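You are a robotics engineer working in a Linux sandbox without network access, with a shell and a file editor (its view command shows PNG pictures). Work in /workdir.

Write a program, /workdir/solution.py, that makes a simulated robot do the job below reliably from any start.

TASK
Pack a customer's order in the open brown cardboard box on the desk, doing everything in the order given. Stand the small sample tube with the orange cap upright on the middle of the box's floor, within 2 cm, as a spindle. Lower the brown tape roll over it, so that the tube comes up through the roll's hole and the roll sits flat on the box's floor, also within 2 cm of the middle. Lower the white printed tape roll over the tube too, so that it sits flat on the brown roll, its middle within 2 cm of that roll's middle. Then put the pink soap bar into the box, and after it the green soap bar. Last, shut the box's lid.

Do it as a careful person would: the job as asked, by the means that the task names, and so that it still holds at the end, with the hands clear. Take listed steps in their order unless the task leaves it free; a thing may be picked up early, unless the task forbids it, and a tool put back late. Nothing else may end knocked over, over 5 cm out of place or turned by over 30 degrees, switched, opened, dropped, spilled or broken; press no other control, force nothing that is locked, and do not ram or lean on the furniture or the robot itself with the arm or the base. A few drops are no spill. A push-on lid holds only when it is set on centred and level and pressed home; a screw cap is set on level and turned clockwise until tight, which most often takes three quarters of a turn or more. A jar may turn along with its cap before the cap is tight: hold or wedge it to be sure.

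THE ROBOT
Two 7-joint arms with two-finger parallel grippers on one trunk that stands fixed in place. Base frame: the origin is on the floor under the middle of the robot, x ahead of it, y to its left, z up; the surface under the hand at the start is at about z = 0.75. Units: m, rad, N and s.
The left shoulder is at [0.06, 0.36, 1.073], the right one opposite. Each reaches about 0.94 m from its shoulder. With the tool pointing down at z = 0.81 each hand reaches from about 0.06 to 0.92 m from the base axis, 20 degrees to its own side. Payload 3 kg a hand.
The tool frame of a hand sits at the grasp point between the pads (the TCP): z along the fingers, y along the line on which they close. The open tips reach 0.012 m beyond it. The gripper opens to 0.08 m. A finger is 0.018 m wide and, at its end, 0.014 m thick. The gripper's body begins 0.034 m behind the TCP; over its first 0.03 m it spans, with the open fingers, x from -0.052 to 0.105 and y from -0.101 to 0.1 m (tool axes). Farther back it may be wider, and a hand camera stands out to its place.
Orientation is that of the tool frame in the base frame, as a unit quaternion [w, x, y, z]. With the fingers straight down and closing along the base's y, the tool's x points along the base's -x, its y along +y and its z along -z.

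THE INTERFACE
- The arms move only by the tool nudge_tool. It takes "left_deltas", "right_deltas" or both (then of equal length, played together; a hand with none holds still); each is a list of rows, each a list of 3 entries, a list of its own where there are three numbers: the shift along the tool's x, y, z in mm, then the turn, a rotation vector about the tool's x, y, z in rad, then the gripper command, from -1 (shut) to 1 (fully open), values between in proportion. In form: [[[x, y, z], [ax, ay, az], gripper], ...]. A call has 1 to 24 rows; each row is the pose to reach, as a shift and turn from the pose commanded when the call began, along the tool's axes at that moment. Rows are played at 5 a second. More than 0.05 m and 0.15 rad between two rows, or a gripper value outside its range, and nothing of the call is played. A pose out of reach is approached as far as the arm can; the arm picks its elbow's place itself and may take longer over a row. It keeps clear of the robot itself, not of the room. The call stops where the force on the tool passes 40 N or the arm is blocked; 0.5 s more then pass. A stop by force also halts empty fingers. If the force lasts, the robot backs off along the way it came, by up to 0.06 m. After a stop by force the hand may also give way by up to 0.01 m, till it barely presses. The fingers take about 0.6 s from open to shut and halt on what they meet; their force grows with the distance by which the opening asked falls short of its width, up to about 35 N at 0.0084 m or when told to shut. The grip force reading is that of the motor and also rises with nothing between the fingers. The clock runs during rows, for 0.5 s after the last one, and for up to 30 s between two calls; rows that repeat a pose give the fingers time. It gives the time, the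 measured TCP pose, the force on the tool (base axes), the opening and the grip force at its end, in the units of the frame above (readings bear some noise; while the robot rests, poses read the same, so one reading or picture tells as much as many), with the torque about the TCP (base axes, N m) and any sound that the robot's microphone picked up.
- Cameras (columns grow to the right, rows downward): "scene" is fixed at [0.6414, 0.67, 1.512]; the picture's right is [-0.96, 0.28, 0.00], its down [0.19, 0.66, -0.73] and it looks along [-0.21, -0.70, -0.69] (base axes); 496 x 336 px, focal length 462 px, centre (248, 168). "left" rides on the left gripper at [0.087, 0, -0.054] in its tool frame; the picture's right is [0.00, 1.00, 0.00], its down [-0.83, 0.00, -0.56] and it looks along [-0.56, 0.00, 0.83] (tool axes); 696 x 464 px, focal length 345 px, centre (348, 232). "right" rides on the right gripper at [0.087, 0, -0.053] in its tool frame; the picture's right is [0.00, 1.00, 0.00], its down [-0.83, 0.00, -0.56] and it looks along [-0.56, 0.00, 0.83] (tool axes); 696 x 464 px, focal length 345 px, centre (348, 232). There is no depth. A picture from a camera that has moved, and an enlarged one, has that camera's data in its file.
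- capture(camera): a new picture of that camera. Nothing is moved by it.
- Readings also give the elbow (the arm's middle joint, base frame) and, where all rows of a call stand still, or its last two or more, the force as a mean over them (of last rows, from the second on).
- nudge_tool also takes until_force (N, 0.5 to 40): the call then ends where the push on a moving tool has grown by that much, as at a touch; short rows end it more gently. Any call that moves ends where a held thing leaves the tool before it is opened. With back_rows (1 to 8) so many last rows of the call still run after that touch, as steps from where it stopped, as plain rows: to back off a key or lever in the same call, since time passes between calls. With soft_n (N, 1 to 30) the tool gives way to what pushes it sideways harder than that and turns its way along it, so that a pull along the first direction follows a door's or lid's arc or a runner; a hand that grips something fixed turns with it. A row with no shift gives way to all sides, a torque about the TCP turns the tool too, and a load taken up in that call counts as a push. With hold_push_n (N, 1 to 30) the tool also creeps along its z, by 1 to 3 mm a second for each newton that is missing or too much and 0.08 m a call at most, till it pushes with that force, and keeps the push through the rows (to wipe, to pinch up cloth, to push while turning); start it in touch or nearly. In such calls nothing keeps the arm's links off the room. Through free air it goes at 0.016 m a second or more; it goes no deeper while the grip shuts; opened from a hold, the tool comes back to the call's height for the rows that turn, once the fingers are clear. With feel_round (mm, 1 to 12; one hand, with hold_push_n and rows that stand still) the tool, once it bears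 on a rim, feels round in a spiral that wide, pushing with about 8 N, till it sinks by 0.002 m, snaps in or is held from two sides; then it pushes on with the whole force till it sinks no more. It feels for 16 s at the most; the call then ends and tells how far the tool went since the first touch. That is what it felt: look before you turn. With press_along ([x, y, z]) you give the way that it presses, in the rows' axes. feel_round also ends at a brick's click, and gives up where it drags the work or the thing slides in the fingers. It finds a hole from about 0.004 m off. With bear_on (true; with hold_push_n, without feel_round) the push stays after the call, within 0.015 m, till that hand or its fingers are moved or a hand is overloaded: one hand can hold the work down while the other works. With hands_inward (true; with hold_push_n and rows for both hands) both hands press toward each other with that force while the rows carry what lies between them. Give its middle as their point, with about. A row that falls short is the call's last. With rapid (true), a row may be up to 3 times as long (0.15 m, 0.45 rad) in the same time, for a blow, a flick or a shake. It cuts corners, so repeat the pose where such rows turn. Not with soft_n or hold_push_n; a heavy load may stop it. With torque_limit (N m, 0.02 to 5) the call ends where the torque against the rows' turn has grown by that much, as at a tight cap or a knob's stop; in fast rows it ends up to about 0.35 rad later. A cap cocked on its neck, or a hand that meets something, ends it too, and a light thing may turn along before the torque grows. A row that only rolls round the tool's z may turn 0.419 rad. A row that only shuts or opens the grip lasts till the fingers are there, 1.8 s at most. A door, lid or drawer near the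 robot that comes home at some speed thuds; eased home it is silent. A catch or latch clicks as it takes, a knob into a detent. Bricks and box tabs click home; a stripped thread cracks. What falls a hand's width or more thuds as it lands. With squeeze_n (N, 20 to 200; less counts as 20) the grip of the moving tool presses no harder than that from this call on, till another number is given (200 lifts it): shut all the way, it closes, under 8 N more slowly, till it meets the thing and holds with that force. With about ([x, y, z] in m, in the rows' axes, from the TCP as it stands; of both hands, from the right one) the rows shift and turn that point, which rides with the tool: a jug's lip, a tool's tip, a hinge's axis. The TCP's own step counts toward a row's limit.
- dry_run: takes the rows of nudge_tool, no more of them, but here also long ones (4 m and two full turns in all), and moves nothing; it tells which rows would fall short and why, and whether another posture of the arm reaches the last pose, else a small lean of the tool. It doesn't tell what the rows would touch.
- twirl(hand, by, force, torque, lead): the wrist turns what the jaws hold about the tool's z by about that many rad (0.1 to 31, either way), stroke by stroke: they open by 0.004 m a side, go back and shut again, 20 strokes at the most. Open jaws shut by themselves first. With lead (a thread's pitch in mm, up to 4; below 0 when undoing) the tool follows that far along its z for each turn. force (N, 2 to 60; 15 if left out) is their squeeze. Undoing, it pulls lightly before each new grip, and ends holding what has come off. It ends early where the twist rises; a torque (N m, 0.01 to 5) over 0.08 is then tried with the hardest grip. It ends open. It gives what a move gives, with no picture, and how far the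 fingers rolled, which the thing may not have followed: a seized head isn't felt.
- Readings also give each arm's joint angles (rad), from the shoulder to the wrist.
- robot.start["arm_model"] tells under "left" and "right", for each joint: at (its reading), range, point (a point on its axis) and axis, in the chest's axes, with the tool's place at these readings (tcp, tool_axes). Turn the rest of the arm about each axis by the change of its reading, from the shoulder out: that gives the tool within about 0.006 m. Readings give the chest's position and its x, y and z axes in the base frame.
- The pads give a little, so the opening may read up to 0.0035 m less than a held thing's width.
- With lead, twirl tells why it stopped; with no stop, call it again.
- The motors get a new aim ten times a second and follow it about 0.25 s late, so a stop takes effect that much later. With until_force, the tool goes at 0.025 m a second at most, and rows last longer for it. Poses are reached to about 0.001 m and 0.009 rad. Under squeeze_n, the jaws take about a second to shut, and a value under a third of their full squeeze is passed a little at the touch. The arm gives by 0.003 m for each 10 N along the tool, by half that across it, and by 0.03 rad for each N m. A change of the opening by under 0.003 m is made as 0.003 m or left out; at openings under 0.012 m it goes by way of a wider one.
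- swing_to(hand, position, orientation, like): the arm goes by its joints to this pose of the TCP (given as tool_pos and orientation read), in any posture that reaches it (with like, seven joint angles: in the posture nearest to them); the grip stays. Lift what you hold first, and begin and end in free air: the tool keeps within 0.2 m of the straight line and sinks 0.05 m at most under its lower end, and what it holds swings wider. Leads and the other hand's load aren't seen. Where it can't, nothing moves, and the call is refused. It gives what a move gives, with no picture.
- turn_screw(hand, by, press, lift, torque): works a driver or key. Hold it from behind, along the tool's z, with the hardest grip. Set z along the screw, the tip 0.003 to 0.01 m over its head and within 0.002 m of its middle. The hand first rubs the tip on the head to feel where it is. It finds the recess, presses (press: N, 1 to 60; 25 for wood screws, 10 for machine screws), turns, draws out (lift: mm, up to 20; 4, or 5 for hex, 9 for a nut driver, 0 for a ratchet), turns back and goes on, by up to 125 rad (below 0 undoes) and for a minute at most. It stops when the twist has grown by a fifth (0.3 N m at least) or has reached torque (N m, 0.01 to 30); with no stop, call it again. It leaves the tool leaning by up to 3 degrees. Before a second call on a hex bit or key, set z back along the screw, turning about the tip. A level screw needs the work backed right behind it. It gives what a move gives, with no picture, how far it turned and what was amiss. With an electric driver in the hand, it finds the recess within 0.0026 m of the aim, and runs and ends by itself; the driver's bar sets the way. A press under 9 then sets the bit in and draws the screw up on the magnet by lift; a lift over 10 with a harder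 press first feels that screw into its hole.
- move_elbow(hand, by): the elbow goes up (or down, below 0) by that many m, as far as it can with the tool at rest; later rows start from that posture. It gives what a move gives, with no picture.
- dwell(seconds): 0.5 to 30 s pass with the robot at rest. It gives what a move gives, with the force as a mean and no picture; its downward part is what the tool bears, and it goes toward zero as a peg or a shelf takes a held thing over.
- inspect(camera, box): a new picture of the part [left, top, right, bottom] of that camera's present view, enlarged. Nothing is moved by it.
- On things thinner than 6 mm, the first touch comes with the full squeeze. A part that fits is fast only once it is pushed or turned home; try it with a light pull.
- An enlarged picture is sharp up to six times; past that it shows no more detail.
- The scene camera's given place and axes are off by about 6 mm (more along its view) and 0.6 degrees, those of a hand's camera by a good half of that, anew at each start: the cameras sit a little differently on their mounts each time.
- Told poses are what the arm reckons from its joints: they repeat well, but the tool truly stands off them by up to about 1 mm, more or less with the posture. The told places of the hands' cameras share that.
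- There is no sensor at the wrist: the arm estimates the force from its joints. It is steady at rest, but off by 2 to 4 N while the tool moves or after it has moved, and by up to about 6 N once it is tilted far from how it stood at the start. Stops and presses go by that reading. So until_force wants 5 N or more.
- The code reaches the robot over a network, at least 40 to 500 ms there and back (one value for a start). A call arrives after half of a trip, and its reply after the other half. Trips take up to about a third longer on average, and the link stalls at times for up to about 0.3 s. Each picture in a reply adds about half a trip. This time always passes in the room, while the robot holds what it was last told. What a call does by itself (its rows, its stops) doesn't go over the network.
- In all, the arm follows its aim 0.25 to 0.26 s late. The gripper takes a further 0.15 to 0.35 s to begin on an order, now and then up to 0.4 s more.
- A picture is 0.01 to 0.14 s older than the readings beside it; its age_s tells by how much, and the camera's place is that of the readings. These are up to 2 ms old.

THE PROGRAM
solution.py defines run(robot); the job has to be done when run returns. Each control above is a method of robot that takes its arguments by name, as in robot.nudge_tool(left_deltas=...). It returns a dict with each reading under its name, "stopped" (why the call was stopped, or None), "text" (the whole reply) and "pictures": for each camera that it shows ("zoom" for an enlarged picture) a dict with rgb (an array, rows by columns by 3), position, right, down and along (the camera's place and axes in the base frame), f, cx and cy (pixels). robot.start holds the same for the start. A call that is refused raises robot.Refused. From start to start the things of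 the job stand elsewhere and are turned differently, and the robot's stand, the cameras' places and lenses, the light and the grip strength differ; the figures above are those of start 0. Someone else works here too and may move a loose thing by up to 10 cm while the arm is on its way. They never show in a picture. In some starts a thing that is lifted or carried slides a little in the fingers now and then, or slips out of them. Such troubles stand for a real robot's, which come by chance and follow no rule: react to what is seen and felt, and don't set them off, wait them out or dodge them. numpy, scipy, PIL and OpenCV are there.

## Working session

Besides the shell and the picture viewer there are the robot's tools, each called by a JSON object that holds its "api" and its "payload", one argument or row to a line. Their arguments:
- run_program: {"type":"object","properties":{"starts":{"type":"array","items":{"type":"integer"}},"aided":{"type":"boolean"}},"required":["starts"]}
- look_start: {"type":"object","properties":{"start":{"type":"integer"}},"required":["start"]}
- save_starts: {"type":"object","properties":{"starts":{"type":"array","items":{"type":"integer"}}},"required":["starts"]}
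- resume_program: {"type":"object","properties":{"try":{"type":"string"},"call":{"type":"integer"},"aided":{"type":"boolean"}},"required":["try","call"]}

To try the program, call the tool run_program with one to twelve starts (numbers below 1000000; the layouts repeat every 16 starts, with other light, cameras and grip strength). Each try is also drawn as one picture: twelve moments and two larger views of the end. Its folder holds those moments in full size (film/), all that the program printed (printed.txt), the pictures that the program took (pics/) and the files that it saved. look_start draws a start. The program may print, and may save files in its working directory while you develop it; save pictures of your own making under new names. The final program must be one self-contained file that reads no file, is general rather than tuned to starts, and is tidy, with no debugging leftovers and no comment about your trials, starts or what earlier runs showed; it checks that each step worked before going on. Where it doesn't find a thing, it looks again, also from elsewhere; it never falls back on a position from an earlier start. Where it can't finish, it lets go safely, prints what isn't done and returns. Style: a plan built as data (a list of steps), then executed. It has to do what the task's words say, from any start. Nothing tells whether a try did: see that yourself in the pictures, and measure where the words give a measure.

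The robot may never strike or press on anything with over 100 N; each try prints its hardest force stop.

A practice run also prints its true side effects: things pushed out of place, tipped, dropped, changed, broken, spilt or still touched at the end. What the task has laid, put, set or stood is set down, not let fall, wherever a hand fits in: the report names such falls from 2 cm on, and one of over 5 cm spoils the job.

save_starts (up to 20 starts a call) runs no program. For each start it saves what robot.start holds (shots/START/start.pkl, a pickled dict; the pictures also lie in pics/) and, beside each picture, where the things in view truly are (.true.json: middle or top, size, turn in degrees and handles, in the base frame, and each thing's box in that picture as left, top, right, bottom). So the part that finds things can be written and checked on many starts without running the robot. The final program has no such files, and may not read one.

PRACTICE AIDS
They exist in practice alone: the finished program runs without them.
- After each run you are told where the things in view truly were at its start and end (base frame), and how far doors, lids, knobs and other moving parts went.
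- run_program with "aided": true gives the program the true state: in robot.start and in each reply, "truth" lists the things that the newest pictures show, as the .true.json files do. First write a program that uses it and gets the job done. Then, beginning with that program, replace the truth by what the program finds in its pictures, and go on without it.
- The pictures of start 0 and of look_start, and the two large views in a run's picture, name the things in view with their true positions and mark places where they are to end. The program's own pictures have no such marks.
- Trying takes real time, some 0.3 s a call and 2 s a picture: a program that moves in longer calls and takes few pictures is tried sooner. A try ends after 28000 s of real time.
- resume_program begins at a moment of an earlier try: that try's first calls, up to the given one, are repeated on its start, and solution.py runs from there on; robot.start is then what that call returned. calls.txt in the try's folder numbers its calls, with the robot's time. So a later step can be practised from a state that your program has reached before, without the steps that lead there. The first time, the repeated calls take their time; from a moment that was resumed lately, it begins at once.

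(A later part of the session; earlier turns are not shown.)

```bash
cd /workdir; cat src/e_plan.py; cat dev/wrap.py; cat build.sh
```

```text
# ---------------------------------------------------------------- the steps

def pack(job, kind):
    """Bring a thing to its place in the box, standing it up on the desk first if it lies."""
    for _ in range(4):
        way = job.pick_up(kind)
        if way.result.level > DESK:
            break
        job.travel(way.hand, way.goal.raised(0.04))
        job.set_down(way.hand, way.goal, way.result)
    else:
        raise Trouble(f"the {kind.name} does not stay upright")
    hand, goal, result = way.hand, way.goal, way.result
    above = replace(goal, position=np.r_[goal.position[:2], RIM + 0.11])
    if kind in ROLLS:
        job.travel(hand, replace(above, position=above.position + 0.085 * heading(goal.yaw)))
        tube = job.notice(hand.look(), TUBE, job.box.xy, 0.02, FLOOR, ["upright"])
        if tube is None:
            raise Trouble("the tube is not in the middle of the box")
        # The fingers pass on either side of the tube, so the hand follows it along the box.
        shift = ((tube.xy - result.xy) @ heading(goal.yaw + 90)[:2]) * heading(goal.yaw + 90)
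        goal, above = (replace(pose, position=pose.position + shift) for pose in (goal, above))
    job.travel(hand, above)
    job.check_box_unmoved(hand.look())
    job.set_down(hand, goal, result)


def tube_stands(job, kind, view):
    tube = job.notice(view, kind, job.box.xy, 0.14, FLOOR)
    return tube is not None and tube.rest == "upright" and apart(tube.xy, job.box.xy) < 0.012


def roll_sits(job, kind, view):
    below = job.box if kind is BROWN_ROLL else job.things.get(BROWN_ROLL, job.box)
    roll = job.notice(view, kind, job.box.xy, 0.09, job.level_for(kind))
    if roll is None or apart(roll.xy, below.xy) > 0.018 or abs(refine(view, roll, True).level - roll.level) > 0.006:
        return False
    return job.notice(view, TUBE, roll.xy, HOLE_RADIUS - TUBE_RADIUS, FLOOR, ["upright"]) is not None


def soap_is_inside(job, kind, view):
    """The bar may stand, lean or lie, so it is told as a new pale patch on the card beside the rolls."""
    if kind in job.things and job.things[kind].level != FLOOR:
        return False
    places = np.array([job.box.local(x, side * y, FLOOR + 0.03) for side in (1, -1)
                       for x in np.arange(-0.06, 0.061, 0.005) for y in np.arange(0.07, 0.131, 0.005)])
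    for thing in job.things.values():
        if thing.kind not in (BOX, kind):
            places = places[~view.covers(thing.hull, places, 6)]
    warmth = view.sample(view.warmth, places)
    pale = places[warmth < 0.66 * np.median(warmth)]
    if len(pale) < 25:
        return False
    bar = Thing(kind, "upright", np.median(pale[:, :2], axis=0), job.box.yaw + 90, FLOOR)
    fit = search(view, kind, bar.xy, 0.03, FLOOR, by_colour=False)
    job.things[kind] = fit if fit and fit.score > kind.least_score else bar
    return True


# The shut fingers sweep round the hinge: angle, distance from the hinge, distance behind the lid.
LID_SWEEP = ((110, 0.172, 0.013), (100, 0.17, 0.013), (90, 0.168, 0.013), (80, 0.165, 0.013), (60, 0.16, 0.013),
             (40, 0.155, 0.013), (25, 0.155, 0.016), (12, 0.155, 0.016), (0, 0.155, 0.016))


def lid_sweep(box, opened):
    return [Pose(lid_point(box, angle, radius, 0.0, behind), box.yaw + 180)
            for angle, radius, behind in ((opened, 0.18, 0.027), *LID_SWEEP)]


def look_at_lid(job):
    """Bring a hand over the open lid's free edge; gives the hand and the lid's angle, if the edge shows."""
    box, sweep = job.box, lid_sweep(job.box, LID_OPEN)
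    best = job.easiest([(hand, [sweep[0].raised(0.06), *sweep], 0.0) for hand in job.hands])
    if best is None:
        raise Trouble("no hand can get behind the lid")
    hand = job.hands[best]
    hand.opening = 0.0
    job.travel(hand, sweep[0].raised(0.06))
    angles = np.arange(108, 135)
    edges = np.array([[lid_point(box, angle, LID_LENGTH, along) for along in np.linspace(-0.05, 0.05, 20)]
                      for angle in angles])
    scores = hand.look().support(edges, heading(box.yaw + 90), 4.0)
    return hand, angles[scores.argmax()] if scores.max() > 0.4 else None


def shut_lid(job, kind):
    """Reach down behind the lid, push it over, and press it home."""
    hand, opened = look_at_lid(job)
    if opened is None or abs(opened - LID_OPEN) > 4:
        job.look_into_box(is_open=False)
        hand, opened = look_at_lid(job)
    sweep = lid_sweep(job.box, opened or LID_OPEN)
    if hand.lower(sweep[0]) > 0.005:
        hand.move([sweep[0].raised(0.06)])
        raise Trouble("the fingers did not get behind the lid")
    hand.move(sweep[1:-1], 0.012)
    hand.move([sweep[-1].raised(-0.006)], 0.002, feel=10.0)
    gap = hand.position[2] - sweep[-1].position[2]
    hand.move([hand.pose.raised(0.1)], 0.03)
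    if gap > 0.005:
        raise Trouble("the lid does not come down on the rim")


def lid_is_shut(job, kind, view):
    def support(angle):
        corners = np.array([lid_point(job.box, angle, radius, side * BOX_HALF[1], CARD)
                            for radius, side in ((0, 1), (LID_LENGTH, 1), (LID_LENGTH, -1), (0, -1))])
        return view.support(*along_loop(corners, corners, 120), 4.0)

    roll = search(view, WHITE_ROLL, job.box.xy, 0.03, job.level_for(WHITE_ROLL))
    return max(range(0, 131, 3), key=support) <= 6 and (roll is None or roll.score < WHITE_ROLL.least_score)


@dataclass(frozen=True)
class Step:
    text: str
    kind: Kind
    act: object  # (job, kind)
    holds: object  # (job, kind, view of the box from above) -> whether the step is done


PLAN = [
    Step("stand the tube on the middle of the box's floor", TUBE, pack, tube_stands),
    Step("lower the brown tape roll over the tube", BROWN_ROLL, pack, roll_sits),
    Step("lower the white tape roll onto the brown one", WHITE_ROLL, pack, roll_sits),
    Step("put the pink soap bar into the box", PINK_SOAP, pack, soap_is_inside),
    Step("put the green soap bar into the box", GREEN_SOAP, pack, soap_is_inside),
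    Step("shut the lid", BOX, shut_lid, lid_is_shut),
]
ATTEMPTS = 6


def confirm(job, step):
    """Whether a step is done, by one look into the box or else by a second one from aside."""
    for aside in (0.0, 0.02):
        if step.holds(job, step.kind, job.look_into_box(aside, step.kind is not BOX)):
            return True
    return False


def execute(job, plan):
    """Carry out the steps in their order; tells how many of them are done."""
    done, attempts = 0, [0] * len(plan)
    while done < len(plan) and attempts[done] < ATTEMPTS:
        step = plan[done]
        attempts[done] += 1
        try:
            try:
                step.act(job, step.kind)
            except (Trouble, job.robot.Refused) as trouble:
                print(f"Trouble with '{step.text}': {trouble}.")
                job.recover()
            if confirm(job, step):
                print(f"Done: {step.text}.")
                done += 1
            elif done and plan[done - 1].kind is TUBE and not confirm(job, plan[done - 1]):
                done -= 1
        except (Trouble, job.robot.Refused) as trouble:
            print(f"Trouble after '{step.text}': {trouble}.")
    return done


def run(robot):
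    job, done = Job(robot), 0
    try:
        job.survey()
        done = execute(job, PLAN)
        job.recover()
        for hand in job.hands:
            job.travel(hand, hand.home)
    except (Trouble, robot.Refused) as trouble:
        print(f"Stopping: {trouble}.")
    for step in PLAN[done:]:
        print(f"Not done: {step.text}.")


# ================================================================ development logging
import pickle as _pk, time as _time
_LOG = {"n": 0, "truth": None, "t": 0.0}
_NAMES = {"tube": "emulsion sample tube", "brown tape roll": "brown tape roll", "white tape roll": "printed tape roll", "box": "toner box"}
def _truth(kind, xy):
    T = [t for t in _LOG["truth"] or [] if "centre" in t and (t["name"] == _NAMES.get(kind.name) or ("soap" in kind.name and "soap" in t["name"]))]
    return min(T, key=lambda t: apart(t["centre"], xy), default=None)
class _Spy:
    def __init__(self, robot): self._r = robot; self.start = robot.start; self.Refused = robot.Refused
    def __getattr__(self, name):
        def call(**kw):
            o = getattr(self._r, name)(**kw)
            _LOG["t"] = o.get("t", _LOG["t"])
            if name == "capture": _LOG["truth"] = o.get("truth"); _LOG["pic"] = o["pictures"][kw["camera"]]
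            if name == "dry_run" and "every row is in reach" not in o["text"]: print("    dry:", o["text"][:300].replace("\n", " "))
            if "left_elbow" in o: _LOG.setdefault("arm", []).append({k: o[k] for k in o if k == "t" or k.endswith(("elbow", "joint angles", "tool_pos", "orientation"))})
            if name in ("swing_to", "move_elbow"): print(f"    [{o['t']:.0f}] {name}", o[kw["hand"] + "_joint angles"], o[kw["hand"] + "_elbow"], o["stopped"])
            if name == "nudge_tool":
                h = "left" if "left_deltas" in kw else "right"
                heard = [l for l in o["text"].split("\n") if "heard" in l]
                if o["stopped"] or heard or len(kw[h + "_deltas"]) == 1:
                    print(f"    [{o['t']:.0f}] {h[0]} {np.round(o[h+'_tool_pos'], 4)} w={o[h+'_grip_width']} F={o[h+'_force']} {(o['stopped'] or '')[:45]} {heard or ''}")
            return o
        return call
_look = Hand.look
def _look2(self):
    had = self.camera_offset is not None
    v = _look(self); _LOG["n"] += 1; v.n = _LOG["n"]
    if not had: print("    calibrated", self.name, None if self.camera_offset is None else np.round(self.camera_offset*1000, 1))
    _pk.dump({"pic": v.told, "offset": self.camera_offset, "hidden": [self.pose.carry(p) for p in self.parts()], "truth": _LOG["truth"], "pose": (self.name, self.position, self.pose.yaw, self.pose.tilt, self.width)}, open(f"v{v.n:03d}.pkl", "wb"))
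    return v
Hand.look = _look2
_search = search
def search(view, kind, middle, reach, level=DESK, rests=None, by_colour=True):
    f = _search(view, kind, middle, reach, level, rests, by_colour)
    if f is None: return f
    t = _truth(kind, f.xy); e = ""
    if f.score < 0.36 and kind is not BOX and reach in (0.42, 0.11) and t and apart(t["centre"], f.xy) < 0.01: return f
    if f.score < 0.33 and reach in (0.42, 0.11) and kind is not BOX: return f
    if t: e = f"err {np.round((f.xy - t['centre'][:2])*1000, 1)} z {t['foot_top_z']} tilt {t['tilt']}"
    print(f"    v{view.n} {kind.name[:5]} {f.rest[:3]} r={reach:.3f} s={f.score:.2f} {np.round(f.xy, 3)} yaw {f.yaw:.0f} {e}")
    return f
_choose = Job.choose
def _choose2(self, thing, *a):
    t0 = _time.process_time(); w = _choose(self, thing, *a)
    print(f"  [{_LOG['t']:.0f}] way {thing.kind.name[:5]} {w.hand.name} grip {np.round(w.grip.position, 3)} {wrap(w.grip.yaw):.0f}/{w.grip.tilt:.0f} -> {np.round(w.goal.position, 3)} {wrap(w.goal.yaw):.0f}/{w.goal.tilt:.0f} cpu {_time.process_time()-t0:.1f}")
    return w
Job.choose = _choose2
_run = run
def run(robot):
    import io, contextlib
    buf = io.StringIO()
    try:
        with contextlib.redirect_stdout(buf): _run(_Spy(robot))
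    finally:
        open("log.txt", "w").write(buf.getvalue()); _pk.dump(_LOG.get("arm"), open("arm.pkl", "wb"))
        print("\n".join(l for l in buf.getvalue().split("\n") if l and l[0] != " " and not l.startswith("Done")))
        print(f"END done={buf.getvalue().count('Done:')} t={_LOG['t']:.0f} cpu={_time.process_time():.0f}")
#!/bin/bash
cd /workdir; cat src/*.py > solution.py
[ "$1" = dev ] && cat dev/wrap.py >> solution.py
python3 -m pyflakes solution.py 2>/dev/null | head; python3 -c "import ast;ast.parse(open('solution.py').read())"; wc -l solution.py
```

```bash
cd /workdir; cat dev/twin.py; ./build.sh dev; (timeout 560 python3 dev/twin.py 4-10 > /tmp/t1.txt 2>&1 &) ; timeout 560 python3 dev/twin.py 10-16 > /tmp/t2.txt 2>&1; sleep 5; cat /tmp/t1.txt /tmp/t2.txt
```

```text
"""Kinematic twin: runs the plan on true places with a modelled arm, to test the planning only."""
import sys, json; sys.path.insert(0,'/workdir/dev')
import ev; from ev import *
np.set_printoptions(precision=2, suppress=True, linewidth=200)
VERB = '-v' in sys.argv
class Fake:
    class Refused(Exception): pass
    def __init__(s, n):
        s.start = pickle.load(open(f'/workdir/shots/{n%16}/start.pkl','rb'))
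        s.arm = {h: Arm(s.start['arm_model'][h], s.start['chest position']) for h in ('left','right')}
        s.q = {h: np.array(s.start[h+'_joint angles']) for h in s.arm}; s.w = {h: 0.08 for h in s.arm}
        s.calls = 0; s.rows = 0; s.worst = dict(room=1, j3=0, nimble=1, spare=9, hand=1); s.where = {}; s.elbows = 0; s.swings = 0
    def read(s):
        o = {'stopped': None}; s.calls += 1
        for h in s.arm:
            _, _, p, R = s.arm[h].place(s.q[h][None]); q = Rotation.from_matrix(R[0]).as_quat()
            o.update({h+'_tool_pos': p[0].tolist(), h+'_orientation': np.roll(q,1).tolist(), h+'_joint angles': s.q[h].tolist(), h+'_grip_width': s.w[h]})
        return o
    def note(s, k, v, sign=1):
        if v*sign < s.worst[k]*sign: s.worst[k] = v; s.where[k] = s.calls
    def nudge_tool(s, until_force=None, squeeze_n=None, **kw):
        (k, rows), = kw.items(); h = k.split('_')[0]; arm = s.arm[h]
        _, _, p, R = arm.place(s.q[h][None]); T = Terrain(s.world.values(), LINK_RADIUS, DESK); T2 = Terrain([s.world[BOX]], 0.002, DESK)
        last = np.zeros(3), np.eye(3)
        for sh, rv, g in rows:
            s.rows += 1; M = Rotation.from_rotvec(rv).as_matrix()
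            assert np.linalg.norm(np.array(sh)-last[0]) < 50 and Rotation.from_matrix(last[1].T@M).magnitude() < 0.15; last = np.array(sh), M
            q, miss, nim, links = arm.follow(s.q[h][None], p+R[0]@np.array(sh)/1000, R@M); s.q[h] = q[0]
            s.note('room', T.gaps(links).min()-LINK_RADIUS); s.note('j3', abs(q[0,2]), -1); s.note('nimble', nim[0])
            s.note('spare', np.minimum(q-arm.limits[:,0], arm.limits[:,1]-q).min())
            if not s.lid: s.note('hand', T2.clearance(HAND_BODY@(R[0]@M).T+p[0]+R[0]@np.array(sh)/1000))
        hand = [x for x in s.job.hands if x.name == h][0]
        s.w[h] = hand.way.jaws.holding if hand.way else (g+1)/2*0.08
        return s.read()
    def dry_run(s, **kw): return {'text': 'every row is in reach'}
    def dwell(s, **kw): return s.read()
    def move_elbow(s, hand, by):
        arm = s.arm[hand]; q = s.q[hand][None].copy(); _, _, p, R = arm.place(q); s.elbows += 1
        for _ in range(200):
            ax, pt, tcp, _ = arm.place(q); J = np.concatenate([np.cross(ax, tcp[:,None]-pt), ax], 2)[0]
            n = np.linalg.svd(J.T)[2][-1]; dz = (np.cross(ax[0,:3], pt[0,3]-pt[0,:3])[:,2]*n[:3]).sum()
            if abs(dz) < 0.004: break
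            q = arm.follow(q+0.03*n*np.sign(dz), p, R)[0]
        if VERB: print('      elbow', hand, s.q[hand], '->', q[0])
        s.q[hand] = q[0]; return s.read()
    def swing_to(s, hand, position, orientation, like):
        s.swings += 1; q = np.array(like)[None]; arm = s.arm[hand]; p0 = arm.place(q)[2]
        for a in np.linspace(0,1,12): q = arm.follow(q, p0+(np.array(position)-p0)*a, q2R(orientation)[None])[0]
        s.q[hand] = q[0]; return s.read()
def layout(n):
    T = {}
    for f in sorted(glob.glob(f'/workdir/shots/{n%16}/**/*scene*.true.json', recursive=True)):
        d = json.load(open(f)); return d if isinstance(d, list) else d.get('things', d)
class Dummy:
    def support(s, pts, *a): return np.where(np.arange(108,135)==120, 1., 0.)
def trial(n):
    r = Fake(n); rng = np.random.default_rng(n); st = {'truth': layout(n)}; W = r.world = {}; r.lid = False
    for k in (BOX, *GOODS):
        t = truth(st, k); W[k] = Thing(k, next(iter(k.rests)), np.array(t['centre'][:2]), t['yaw']-(90 if k is BOX else 0), DESK, 0.9)
    if n >= 16:
        for k in [GOODS[rng.integers(5)], SOAPS[rng.integers(2)]] + ([BOX] if rng.random() < 0.3 else []):
            for _ in range(100):
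                t = replace(W[k], xy=W[k].xy+heading(rng.uniform(0,360))[:2]*rng.uniform(0.03,0.1 if k is not BOX else 0.05), yaw=W[k].yaw+(rng.uniform(-90,90) if k is not BOX else rng.uniform(-8,8)))
                if k is TUBE and rng.random() < 0.5: t = replace(t, rest='lying')
                if k in SOAPS and rng.random() < 0.15: t = replace(t, rest='on edge')
                foot = t.hull if k is not BOX else block([-.085,-.142,0],[.085,.142,0.01])@t.axes.T+t.position
                inbox = k is not BOX and (np.abs((t.xy-W[BOX].xy)@W[BOX].axes[:2,:2]) < BOX_HALF+0.01).all()
                if not inbox and t.xy[0] < 0.78 and t.xy[1] > -0.17 and (k is not BOX or t.xy[0] > 0.28) and Terrain([w for w in W.values() if w.kind is not k], 0.012, 0).gaps(foot*[1,1,0]).min() > -0.1: W[k] = t; break
    job = r.job = Job(r)
    def search(view, kind, middle, reach, level=DESK, rests=None, by_colour=True):
        t = W[kind]; return replace(t, score=0.9) if apart(t.xy, middle) < reach and (not rests or t.rest in rests) else None
    ev.search = search; ev.refine = lambda v, t, *a, **k: t; Hand.look = lambda s: Dummy()
    def lower(s, pose, beyond=0.0):
        s.move([pose.raised(s.position[2]-pose.position[2]), pose.raised(max(0, -beyond))], 0.02); return 0.0
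    Hand.lower = lower; log = []
    def set_down(s, hand, goal, result):
        w = hand.way; log.append(f"{result.kind.name[0]}{hand.name[0].upper()}{w.grip.tilt:.0f}/{goal.tilt:.0f}")
        if VERB: print('  ', r.calls, result.kind.name, hand.name, w.grip.position, round(wrap(w.grip.yaw)), w.grip.tilt, '->', goal.position, round(wrap(goal.yaw)), goal.tilt, hand.joints)
        _sd(s, hand, goal, result); W[result.kind] = replace(result, score=0.9)
    Job.set_down = set_down
    def holds(job, kind, view):
        if kind is GREEN_SOAP and W[kind].level > DESK: r.lid = True
        return kind is BOX and r.shut or W[kind].level > DESK
    def lid(job, kind): shut_lid(job, kind); r.shut = True
    r.shut = False
    t0 = time.process_time(); import io, contextlib; buf = io.StringIO()
    with contextlib.redirect_stdout(sys.stdout if VERB else buf):
        job.survey(); done = execute(job, [replace(s, holds=holds, act=lid if s.kind is BOX else s.act) for s in PLAN])
        for hand in job.hands: job.travel(hand, hand.home)
    tr = {l for l in buf.getvalue().split('\n') if l.startswith('Trouble')}
    print(n, 'done', done, ' '.join(log), {k: (round(float(v),3), r.where.get(k)) for k, v in r.worst.items()}, 'el', r.elbows, 'sw', r.swings, 'rows', r.rows, 'cpu %.0f' % (time.process_time()-t0), *tr, flush=True)
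_sd = Job.set_down
for a in sys.argv[1:]:
    if a != '-v':
        for n in (range(*map(int, a.split('-'))) if '-' in a else [int(a)]): trial(n)
1275 solution.py
4 done 6 tL15/15 bL15/15 wL15/15 pL-15/75 pL0/0 gL42/-48 gL0/0 {'room': (0.112, 3), 'j3': (0.769, 61), 'nimble': (0.043, 86), 'spare': (0.111, 67), 'hand': (-0.006, 87)} el 2 sw 0 rows 681 cpu 31
5 done 6 tL15/15 bL15/15 wL15/15 pL-15/75 pL0/0 gL-15/75 gL0/0 {'room': (0.11, 8), 'j3': (0.768, 63), 'nimble': (0.042, 91), 'spare': (0.124, 69), 'hand': (-0.006, 64)} el 4 sw 0 rows 694 cpu 29
6 done 6 tL15/15 bL15/15 wL15/15 pL-15/75 pL0/0 gL-15/75 gL0/0 {'room': (0.114, 85), 'j3': (0.627, 90), 'nimble': (0.025, 85), 'spare': (0.168, 65), 'hand': (-0.006, 60)} el 2 sw 0 rows 662 cpu 16
7 done 6 tL15/15 bL15/15 wL15/15 pL-15/75 pL0/0 gR-15/75 gR0/0 {'room': (0.068, 50), 'j3': (0.782, 59), 'nimble': (0.041, 87), 'spare': (0.042, 65), 'hand': (-0.006, 60)} el 3 sw 0 rows 695 cpu 16
8 done 6 tL15/15 bL15/15 wL15/15 pL-15/75 pL0/0 gL-15/75 gL0/0 {'room': (0.114, 88), 'j3': (0.764, 62), 'nimble': (0.025, 88), 'spare': (0.171, 68), 'hand': (-0.006, 63)} el 2 sw 0 rows 696 cpu 19
9 done 6 tL15/15 bL15/15 wL15/15 pL42/-48 pL0/0 gL-15/75 gL0/0 {'room': (0.045, 73), 'j3': (0.717, 54), 'nimble': (0.031, 84), 'spare': (0.491, 84), 'hand': (-0.006, 84)} el 2 sw 0 rows 620 cpu 19
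10 done 6 tL15/15 bL15/15 wL15/15 pL-15/75 pL0/0 gL-15/75 gL0/0 {'room': (0.114, 84), 'j3': (0.581, 60), 'nimble': (0.025, 84), 'spare': (0.415, 84), 'hand': (-0.006, 61)} el 1 sw 0 rows 636 cpu 30
11 done 6 tL15/15 bL15/15 wL15/15 pL42/-48 pL0/0 gL-15/75 gL0/0 {'room': (0.08, 76), 'j3': (0.669, 94), 'nimble': (0.025, 87), 'spare': (0.168, 68), 'hand': (-0.006, 63)} el 5 sw 0 rows 650 cpu 20
12 done 6 tL15/15 bL15/15 wL15/15 pL-15/75 pL0/0 gL-15/75 gL0/0 {'room': (0.112, 3), 'j3': (0.985, 61), 'nimble': (0.025, 87), 'spare': (0.166, 67), 'hand': (-0.006, 87)} el 2 sw 0 rows 689 cpu 18
13 done 6 tL15/15 bL15/15 wL15/15 pL-15/75 pL0/0 gL-15/75 gL0/0 {'room': (0.114, 61), 'j3': (0.95, 60), 'nimble': (0.025, 86), 'spare': (0.166, 66), 'hand': (-0.006, 61)} el 2 sw 0 rows 689 cpu 29
14 done 6 tL15/15 bL15/15 wL15/15 pL-15/75 pL0/0 gL-15/75 gL0/0 {'room': (0.114, 81), 'j3': (0.636, 95), 'nimble': (0.026, 80), 'spare': (0.396, 79), 'hand': (-0.006, 58)} el 1 sw 0 rows 596 cpu 29
15 done 6 tL15/15 bL15/15 wL15/15 pL42/-48 pL0/0 gL-15/75 gL0/0 {'room': (0.097, 50), 'j3': (0.881, 60), 'nimble': (0.026, 83), 'spare': (0.054, 55), 'hand': (-0.006, 61)} el 2 sw 0 rows 594 cpu 28
```

{"api": "run_program", "payload": {
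  "starts": [36,38,41],
  "aided": true
}}

```text
start 36: the program ran to its end; ended at 390 s after 164 calls; force stops 0; side effects: none; picture: runs/015_start36/film.png
truly, at the start (base frame, m): emulsion sample tube middle [0.559, 0.042, 0.788], turned 135.0 degrees; brown tape roll middle [0.535, -0.092, 0.774], turned 72.0 degrees; printed tape roll middle [0.533, 0.176, 0.774], turned -78.0 degrees; unstamped soap bar middle [0.731, 0.146, 0.762], turned 168.0 degrees; toner box middle [0.349, -0.142, 0.806], turned 93.0 degrees; unstamped soap bar middle [0.712, -0.11, 0.762], turned 73.0 degrees; toner box lid middle [0.218, -0.148, 0.94], turned to 120.0 degrees (shut 0.0, open 130.0)
truly, at the end (base frame, m): toner box middle [0.349, -0.142, 0.806], turned 93.0 degrees; toner box lid middle [0.354, -0.142, 0.865], turned to -0.0 degrees (shut 0.0, open 130.0); large white wrapping sheet middle [0.622, 0.455, 0.75], its own corners [[0.766, 0.069, 0.75], [0.836, 0.806, 0.75], [0.478, 0.84, 0.751], [0.407, 0.104, 0.75]], 100% lying open
truly, parts that move: toner box lid turns from 0 (shut) to 130 (open) degrees: 120 at the start, -0 to 120.1 on the way, -0 at the end

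END done=6 t=390 cpu=76

start 38: the program ran to its end; ended at 358 s after 163 calls; force stops 0; side effects: none; picture: runs/015_start38/film.png
truly, at the start (base frame, m): emulsion sample tube middle [0.447, -0.019, 0.788], turned -106.0 degrees; brown tape roll middle [0.565, -0.033, 0.774], turned 30.0 degrees; printed tape roll middle [0.544, 0.261, 0.774], turned -14.0 degrees; unstamped soap bar middle [0.705, 0.079, 0.762], turned -93.0 degrees; toner box middle [0.288, -0.098, 0.806], turned 92.0 degrees; unstamped soap bar middle [0.707, -0.083, 0.762], turned 6.0 degrees; toner box lid middle [0.157, -0.102, 0.94], turned to 120.0 degrees (shut 0.0, open 130.0)
truly, at the end (base frame, m): toner box middle [0.288, -0.098, 0.806], turned 92.0 degrees; toner box lid middle [0.293, -0.098, 0.865], turned to -0.0 degrees (shut 0.0, open 130.0); large white wrapping sheet middle [0.622, 0.455, 0.75], its own corners [[0.766, 0.07, 0.75], [0.836, 0.806, 0.75], [0.478, 0.841, 0.751], [0.407, 0.104, 0.75]], 100% lying open
truly, parts that move: toner box lid turns from 0 (shut) to 130 (open) degrees: 120 at the start, -0 to 120.1 on the way, -0 at the end

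END done=6 t=358 cpu=75

start 41: the program ran to its end; ended at 344 s after 166 calls; force stops 0; side effects: none; picture: runs/015_start41/film.png
truly, at the start (base frame, m): emulsion sample tube middle [0.454, -0.057, 0.788], turned 136.0 degrees; toner box top [0.311, -0.102, 0.754], turned 87.0 degrees; brown tape roll middle [0.572, -0.04, 0.774], turned 7.0 degrees; printed tape roll middle [0.548, 0.325, 0.774], turned -7.0 degrees; unstamped soap bar middle [0.546, 0.145, 0.762], turned 160.0 degrees; toner box middle [0.311, -0.102, 0.806], turned 87.0 degrees; unstamped soap bar middle [0.729, -0.089, 0.762], turned 126.0 degrees; toner box lid middle [0.18, -0.095, 0.94], turned to 120.0 degrees (shut 0.0, open 130.0)
truly, at the end (base frame, m): toner box middle [0.31, -0.102, 0.806], turned 87.0 degrees; toner box lid middle [0.315, -0.102, 0.865], turned to -0.0 degrees (shut 0.0, open 130.0); large white wrapping sheet middle [0.621, 0.455, 0.75], its own corners [[0.764, 0.07, 0.75], [0.837, 0.806, 0.75], [0.478, 0.841, 0.751], [0.406, 0.105, 0.75]], 100% lying open
truly, parts that move: toner box lid turns from 0 (shut) to 130 (open) degrees: 120 at the start, -0 to 120.1 on the way, -0 at the end

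END done=6 t=344 cpu=75
```

```bash
cd /workdir; cat runs/015_start38/log.txt | cut -c1-170
```

```text
    calibrated left [-1.9  1.6  0.8 -0.2 -1.2 -3.1]
    v1 box upr r=0.200 s=0.64 [ 0.29  -0.098] yaw 2 err [1.8 0.3] z [0.75, 0.863] tilt 0
    calibrated right [ 1.8 -0.2 -1.1  0.2  0.4 13.8]
    v1 tube upr r=0.420 s=0.70 [ 0.449 -0.019] yaw 0 err [1.6 0.2] z [0.75, 0.825] tilt 1
    v3 tube upr r=0.420 s=0.74 [ 0.448 -0.019] yaw 0 err [0.9 0.3] z [0.75, 0.825] tilt 1
    v1 brown upr r=0.420 s=0.72 [ 0.567 -0.033] yaw 0 err [ 2.2 -0. ] z [0.75, 0.798] tilt 0
    v2 brown upr r=0.420 s=0.79 [ 0.565 -0.033] yaw 0 err [-0.1  0.4] z [0.75, 0.798] tilt 0
    v3 white upr r=0.420 s=0.80 [0.545 0.261] yaw 0 err [ 0.7 -0.4] z [0.75, 0.798] tilt 0
    v2 pink  lyi r=0.420 s=0.70 [0.706 0.078] yaw 87 err [ 1.2 -1. ] z [0.75, 0.774] tilt 0
    v3 pink  lyi r=0.420 s=0.64 [0.706 0.077] yaw 88 err [ 1.2 -1.5] z [0.75, 0.774] tilt 0
    v2 green lyi r=0.420 s=0.83 [ 0.707 -0.084] yaw 5 err [ 0.  -0.9] z [0.75, 0.774] tilt 0
  [28] way tube left grip [ 0.448 -0.019  0.815] -13/15 -> [ 0.29  -0.098  0.819] 2/15 cpu 0.4
    v4 brown upr r=0.008 s=0.71 [ 0.566 -0.033] yaw 0 err [ 1.4 -0.3] z [0.75, 0.798] tilt 0
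    v4 brown upr r=0.110 s=0.71 [ 0.566 -0.033] yaw 0 err [ 1.4 -0.3] z [0.75, 0.798] tilt 0
    v4 tube upr r=0.008 s=0.67 [ 0.447 -0.019] yaw 0 err [0.1 0.2] z [0.75, 0.825] tilt 1
    v4 tube upr r=0.110 s=0.67 [ 0.447 -0.019] yaw 0 err [0.1 0.2] z [0.75, 0.825] tilt 1
  [42] way tube left grip [ 0.447 -0.019  0.815] -13/15 -> [ 0.29  -0.098  0.819] 2/15 cpu 0.4
    [52] l [ 0.4472 -0.0187  0.8147] w=0.029 F=[-1.0, -0.5, 0.6]  
    [53] l [ 0.4471 -0.0188  0.8148] w=0.029 F=[-1.3, -1.0, 0.9]  
    v5 box upr r=0.110 s=0.64 [ 0.285 -0.098] yaw 2 err [-2.9 -0. ] z [0.75, 0.863] tilt 0
    [69] l [ 0.2902 -0.0974  0.8187] w=0.029 F=[-1.2, 0.0, 0.4] stopped in row 6 (left hand): the force on th 
    [70] l [ 0.2902 -0.0974  0.8187] w=0.04 F=[-1.4, -0.1, 0.1]  
    v6 box upr r=0.130 s=0.63 [ 0.29  -0.098] yaw 2 err [1.7 0.1] z [0.75, 0.863] tilt 0
    v6 tube upr r=0.140 s=0.84 [ 0.292 -0.098] yaw 0 err [ 1.4 -0.6] z [0.754, 0.829] tilt 0
Done: stand the tube on the middle of the box's floor.
  [75] way brown left grip [ 0.566 -0.033  0.797] 32/15 -> [ 0.29  -0.098  0.801] 2/15 cpu 0.3
    v7 green lyi r=0.008 s=0.50 [ 0.708 -0.082] yaw 6 err [1.4 0.7] z [0.75, 0.774] tilt 0
    v7 green lyi r=0.110 s=0.50 [ 0.708 -0.082] yaw 6 err [1.4 0.7] z [0.75, 0.774] tilt 0
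    v7 brown upr r=0.008 s=0.80 [ 0.566 -0.033] yaw 0 err [0.6 0.4] z [0.75, 0.798] tilt 0
    v7 brown upr r=0.110 s=0.80 [ 0.566 -0.033] yaw 0 err [0.6 0.4] z [0.75, 0.798] tilt 0
  [83] way brown left grip [ 0.566 -0.033  0.797] 32/15 -> [ 0.29  -0.098  0.801] 2/15 cpu 0.5
    [92] l [ 0.566  -0.032   0.7976] w=0.0423 F=[-1.2, -1.2, 1.3]  
    [93] l [ 0.5654 -0.0329  0.7976] w=0.0423 F=[-1.2, -1.4, 0.8]  
    v8 tube upr r=0.020 s=0.89 [ 0.292 -0.097] yaw 0 err [ 1.  -0.2] z [0.754, 0.829] tilt 0
    v9 box upr r=0.110 s=0.73 [ 0.288 -0.098] yaw 2 err [-0.1  0.2] z [0.75, 0.863] tilt 0
    [112] l [ 0.2897 -0.0975  0.8011] w=0.0438 F=[-1.2, -1.7, 0.5] stopped in row 7 (left hand): the force on th 
    [113] l [ 0.2897 -0.0975  0.8011] w=0.0339 F=[-1.3, -2.1, 0.0]  
    [115] l [ 0.2898 -0.097   0.8225] w=0.06 F=[-2.4, -1.7, -0.7]  
    v10 box upr r=0.130 s=0.61 [ 0.289 -0.098] yaw 2 err [1.1 0.2] z [0.75, 0.863] tilt 0
    v10 brown upr r=0.090 s=0.81 [ 0.289 -0.098] yaw 0 err [0.3 0.2] z [0.754, 0.802] tilt 0
    v10 tube upr r=0.021 s=0.92 [ 0.292 -0.097] yaw 0 err [ 1.2 -0.5] z [0.754, 0.829] tilt 0
Done: lower the brown tape roll over the tube.
  [119] way white left grip [0.545 0.261 0.797] 17/15 -> [ 0.289 -0.098  0.849] 2/15 cpu 0.4
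    v11 pink  lyi r=0.008 s=0.48 [0.706 0.078] yaw 88 err [ 1.2 -1.1] z [0.75, 0.774] tilt 0
    v11 pink  lyi r=0.110 s=0.48 [0.706 0.078] yaw 88 err [ 1.2 -1.1] z [0.75, 0.774] tilt 0
    v11 white upr r=0.008 s=0.78 [0.544 0.261] yaw 0 err [0.4 0.2] z [0.75, 0.798] tilt 0
    v11 white upr r=0.110 s=0.78 [0.544 0.261] yaw 0 err [0.4 0.2] z [0.75, 0.798] tilt 0
  [126] way white left grip [0.544 0.261 0.797] 17/15 -> [ 0.289 -0.098  0.849] 2/15 cpu 0.5
    [139] l [0.5446 0.2616 0.797 ] w=0.0438 F=[-0.1, 0.1, 1.4]  
    [140] l [0.5446 0.2616 0.797 ] w=0.0438 F=[-0.1, 0.2, 1.4]  
    v12 tube upr r=0.020 s=0.88 [ 0.292 -0.097] yaw 0 err [ 0.9 -0.3] z [0.754, 0.829] tilt 0
    v13 box upr r=0.110 s=0.74 [ 0.288 -0.098] yaw 2 err [-0.1  0.4] z [0.75, 0.863] tilt 0
    [157] l [ 0.2891 -0.0976  0.8488] w=0.0441 F=[-0.7, -0.5, 1.2] stopped in row 6 (left hand): the force on th 
    [159] l [ 0.2892 -0.0976  0.8488] w=0.0348 F=[-1.1, -0.1, 1.2]  
    [161] l [ 0.2891 -0.0977  0.8709] w=0.06 F=[-1.2, -0.1, -0.2]  
    v14 box upr r=0.130 s=0.63 [ 0.289 -0.098] yaw 2 err [1.2 0.3] z [0.75, 0.863] tilt 0
    v14 white upr r=0.090 s=0.72 [ 0.286 -0.097] yaw 0 err [ 0.8 -0.1] z [0.802, 0.85] tilt 0
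    v14 tube upr r=0.021 s=0.91 [ 0.292 -0.097] yaw 0 err [ 1.3 -0.3] z [0.754, 0.829] tilt 0
Done: lower the white tape roll onto the brown one.
  [165] way pink  left grip [0.707 0.104 0.768] -92/-15 -> [0.545 0.255 0.814] -90/75 cpu 1.4
    v15 green lyi r=0.008 s=0.77 [ 0.707 -0.084] yaw 6 err [ 0.2 -0.8] z [0.75, 0.774] tilt 0
    v15 green lyi r=0.110 s=0.77 [ 0.707 -0.084] yaw 6 err [ 0.2 -0.8] z [0.75, 0.774] tilt 0
    v15 pink  lyi r=0.008 s=0.84 [0.705 0.078] yaw 87 err [ 0.1 -1. ] z [0.75, 0.774] tilt 0
    v15 pink  lyi r=0.110 s=0.84 [0.705 0.078] yaw 87 err [ 0.1 -1. ] z [0.75, 0.774] tilt 0
  [173] way pink  left grip [0.706 0.104 0.768] -93/-15 -> [0.548 0.255 0.814] -60/75 cpu 1.4
    [185] l [0.7065 0.1043 0.7674] w=0.0522 F=[-1.6, -1.0, 2.4]  
    [186] l [0.7063 0.1043 0.7677] w=0.0522 F=[-1.5, -1.6, 2.8]  
    [195] l [0.5476 0.2553 0.8136] w=0.0522 F=[-0.1, -1.2, 1.3] stopped in row 7 (left hand): the force on th 
    [197] l [0.5477 0.2554 0.8137] w=0.0632 F=[0.5, -1.1, -0.1]  
  [199] way pink  left grip [0.545 0.261 0.823] -60/0 -> [ 0.311 -0.195  0.827] 92/0 cpu 0.5
    v16 pink  upr r=0.008 s=0.78 [0.545 0.259] yaw 120 err [ 0.1 -0.8] z [0.75, 0.826] tilt 90
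    v16 pink  upr r=0.110 s=0.78 [0.545 0.259] yaw 120 err [ 0.1 -0.8] z [0.75, 0.826] tilt 90
  [203] way pink  left grip [0.545 0.259 0.823] -60/0 -> [ 0.311 -0.195  0.827] 92/0 cpu 0.4
    [212] l [0.5451 0.2589 0.8236] w=0.0516 F=[-1.8, 0.4, 0.9]  
    [213] l [0.5453 0.259  0.8237] w=0.0516 F=[-1.4, -0.4, 1.3]  
    v17 box upr r=0.110 s=0.54 [ 0.289 -0.102] yaw 2 err [ 0.6 -3.7] z [0.75, 0.863] tilt 0
    [232] l [ 0.3107 -0.195   0.832 ] w=0.0516 F=[-0.7, 0.6, 1.4] stopped in row 4 (left hand): the force on th 
    [233] l [ 0.3108 -0.1951  0.832 ] w=0.0626 F=[-0.5, 0.2, 0.8]  
    [237] move_elbow [0.812, 0.386, 0.353, 1.981, -0.176, 0.806, -3.417] [0.17, 0.2021, 1.3371] None
    v18 box upr r=0.130 s=0.58 [ 0.289 -0.098] yaw 2 err [1.  0.1] z [0.75, 0.863] tilt 0
    v18 pink  upr r=0.030 s=0.64 [ 0.312 -0.196] yaw 91 err [1.  0.4] z [0.754, 0.83] tilt 90
Done: put the pink soap bar into the box.
  [246] way green left grip [ 0.681 -0.087  0.768] 6/-15 -> [ 0.568 -0.027  0.814] 60/75 cpu 1.0
    v19 green lyi r=0.008 s=0.77 [ 0.708 -0.083] yaw 6 err [1.1 0.2] z [0.75, 0.774] tilt 0
    v19 green lyi r=0.110 s=0.77 [ 0.708 -0.083] yaw 6 err [1.1 0.2] z [0.75, 0.774] tilt 0
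  [253] way green left grip [ 0.682 -0.086  0.768] 6/-15 -> [ 0.568 -0.027  0.814] 60/75 cpu 1.6
    [263] l [ 0.6823 -0.0854  0.7681] w=0.0522 F=[-1.1, -1.9, 2.1]  
    [264] l [ 0.6824 -0.0854  0.7681] w=0.0522 F=[-1.1, -1.8, 2.0]  
    [273] l [ 0.5682 -0.0281  0.8129] w=0.0519 F=[-1.5, 0.4, 2.8] stopped in row 7 (left hand): the force on th 
    [275] l [ 0.5675 -0.0278  0.813 ] w=0.0629 F=[-1.9, -0.3, 1.8]  
  [277] way green left grip [ 0.565 -0.033  0.823] 60/0 -> [0.303 0.001 0.827] -88/0 cpu 0.3
    v20 green upr r=0.008 s=0.78 [ 0.566 -0.032] yaw 59 err [0.  0.7] z [0.75, 0.826] tilt 90
    v20 green upr r=0.110 s=0.66 [ 0.566 -0.032] yaw 59 err [0.  0.7] z [0.75, 0.826] tilt 90
  [281] way green left grip [ 0.566 -0.032  0.823] 59/0 -> [0.303 0.001 0.827] -88/0 cpu 0.4
    [290] l [ 0.5659 -0.0325  0.8229] w=0.0516 F=[-1.7, -1.1, 2.8]  
    [290] l [ 0.566  -0.0325  0.8229] w=0.0516 F=[-1.7, -1.5, 2.3]  
    v21 box upr r=0.110 s=0.58 [ 0.289 -0.098] yaw 2 err [ 0.6 -0.1] z [0.75, 0.863] tilt 0
    [309] l [3.030e-01 6.000e-04 8.296e-01] w=0.0626 F=[1.0, -0.8, 2.0]  
    v22 box upr r=0.130 s=0.58 [ 0.289 -0.098] yaw 2 err [1.1 0.1] z [0.75, 0.863] tilt 0
    v22 green upr r=0.030 s=0.59 [0.304 0.001] yaw 92 err [1.  0.1] z [0.754, 0.83] tilt 90
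Done: put the green soap bar into the box.
    [342] l [ 0.3579 -0.0953  0.8793] w=0.0 F=[-0.5, -0.1, 4.2] stopped in row 20 (left hand): the force on t ['heard: thud']
    v24 box upr r=0.130 s=0.27 [ 0.176 -0.162] yaw 2 err [-111.9  -63.7] z [0.75, 0.863] tilt 0
Done: shut the lid.
```

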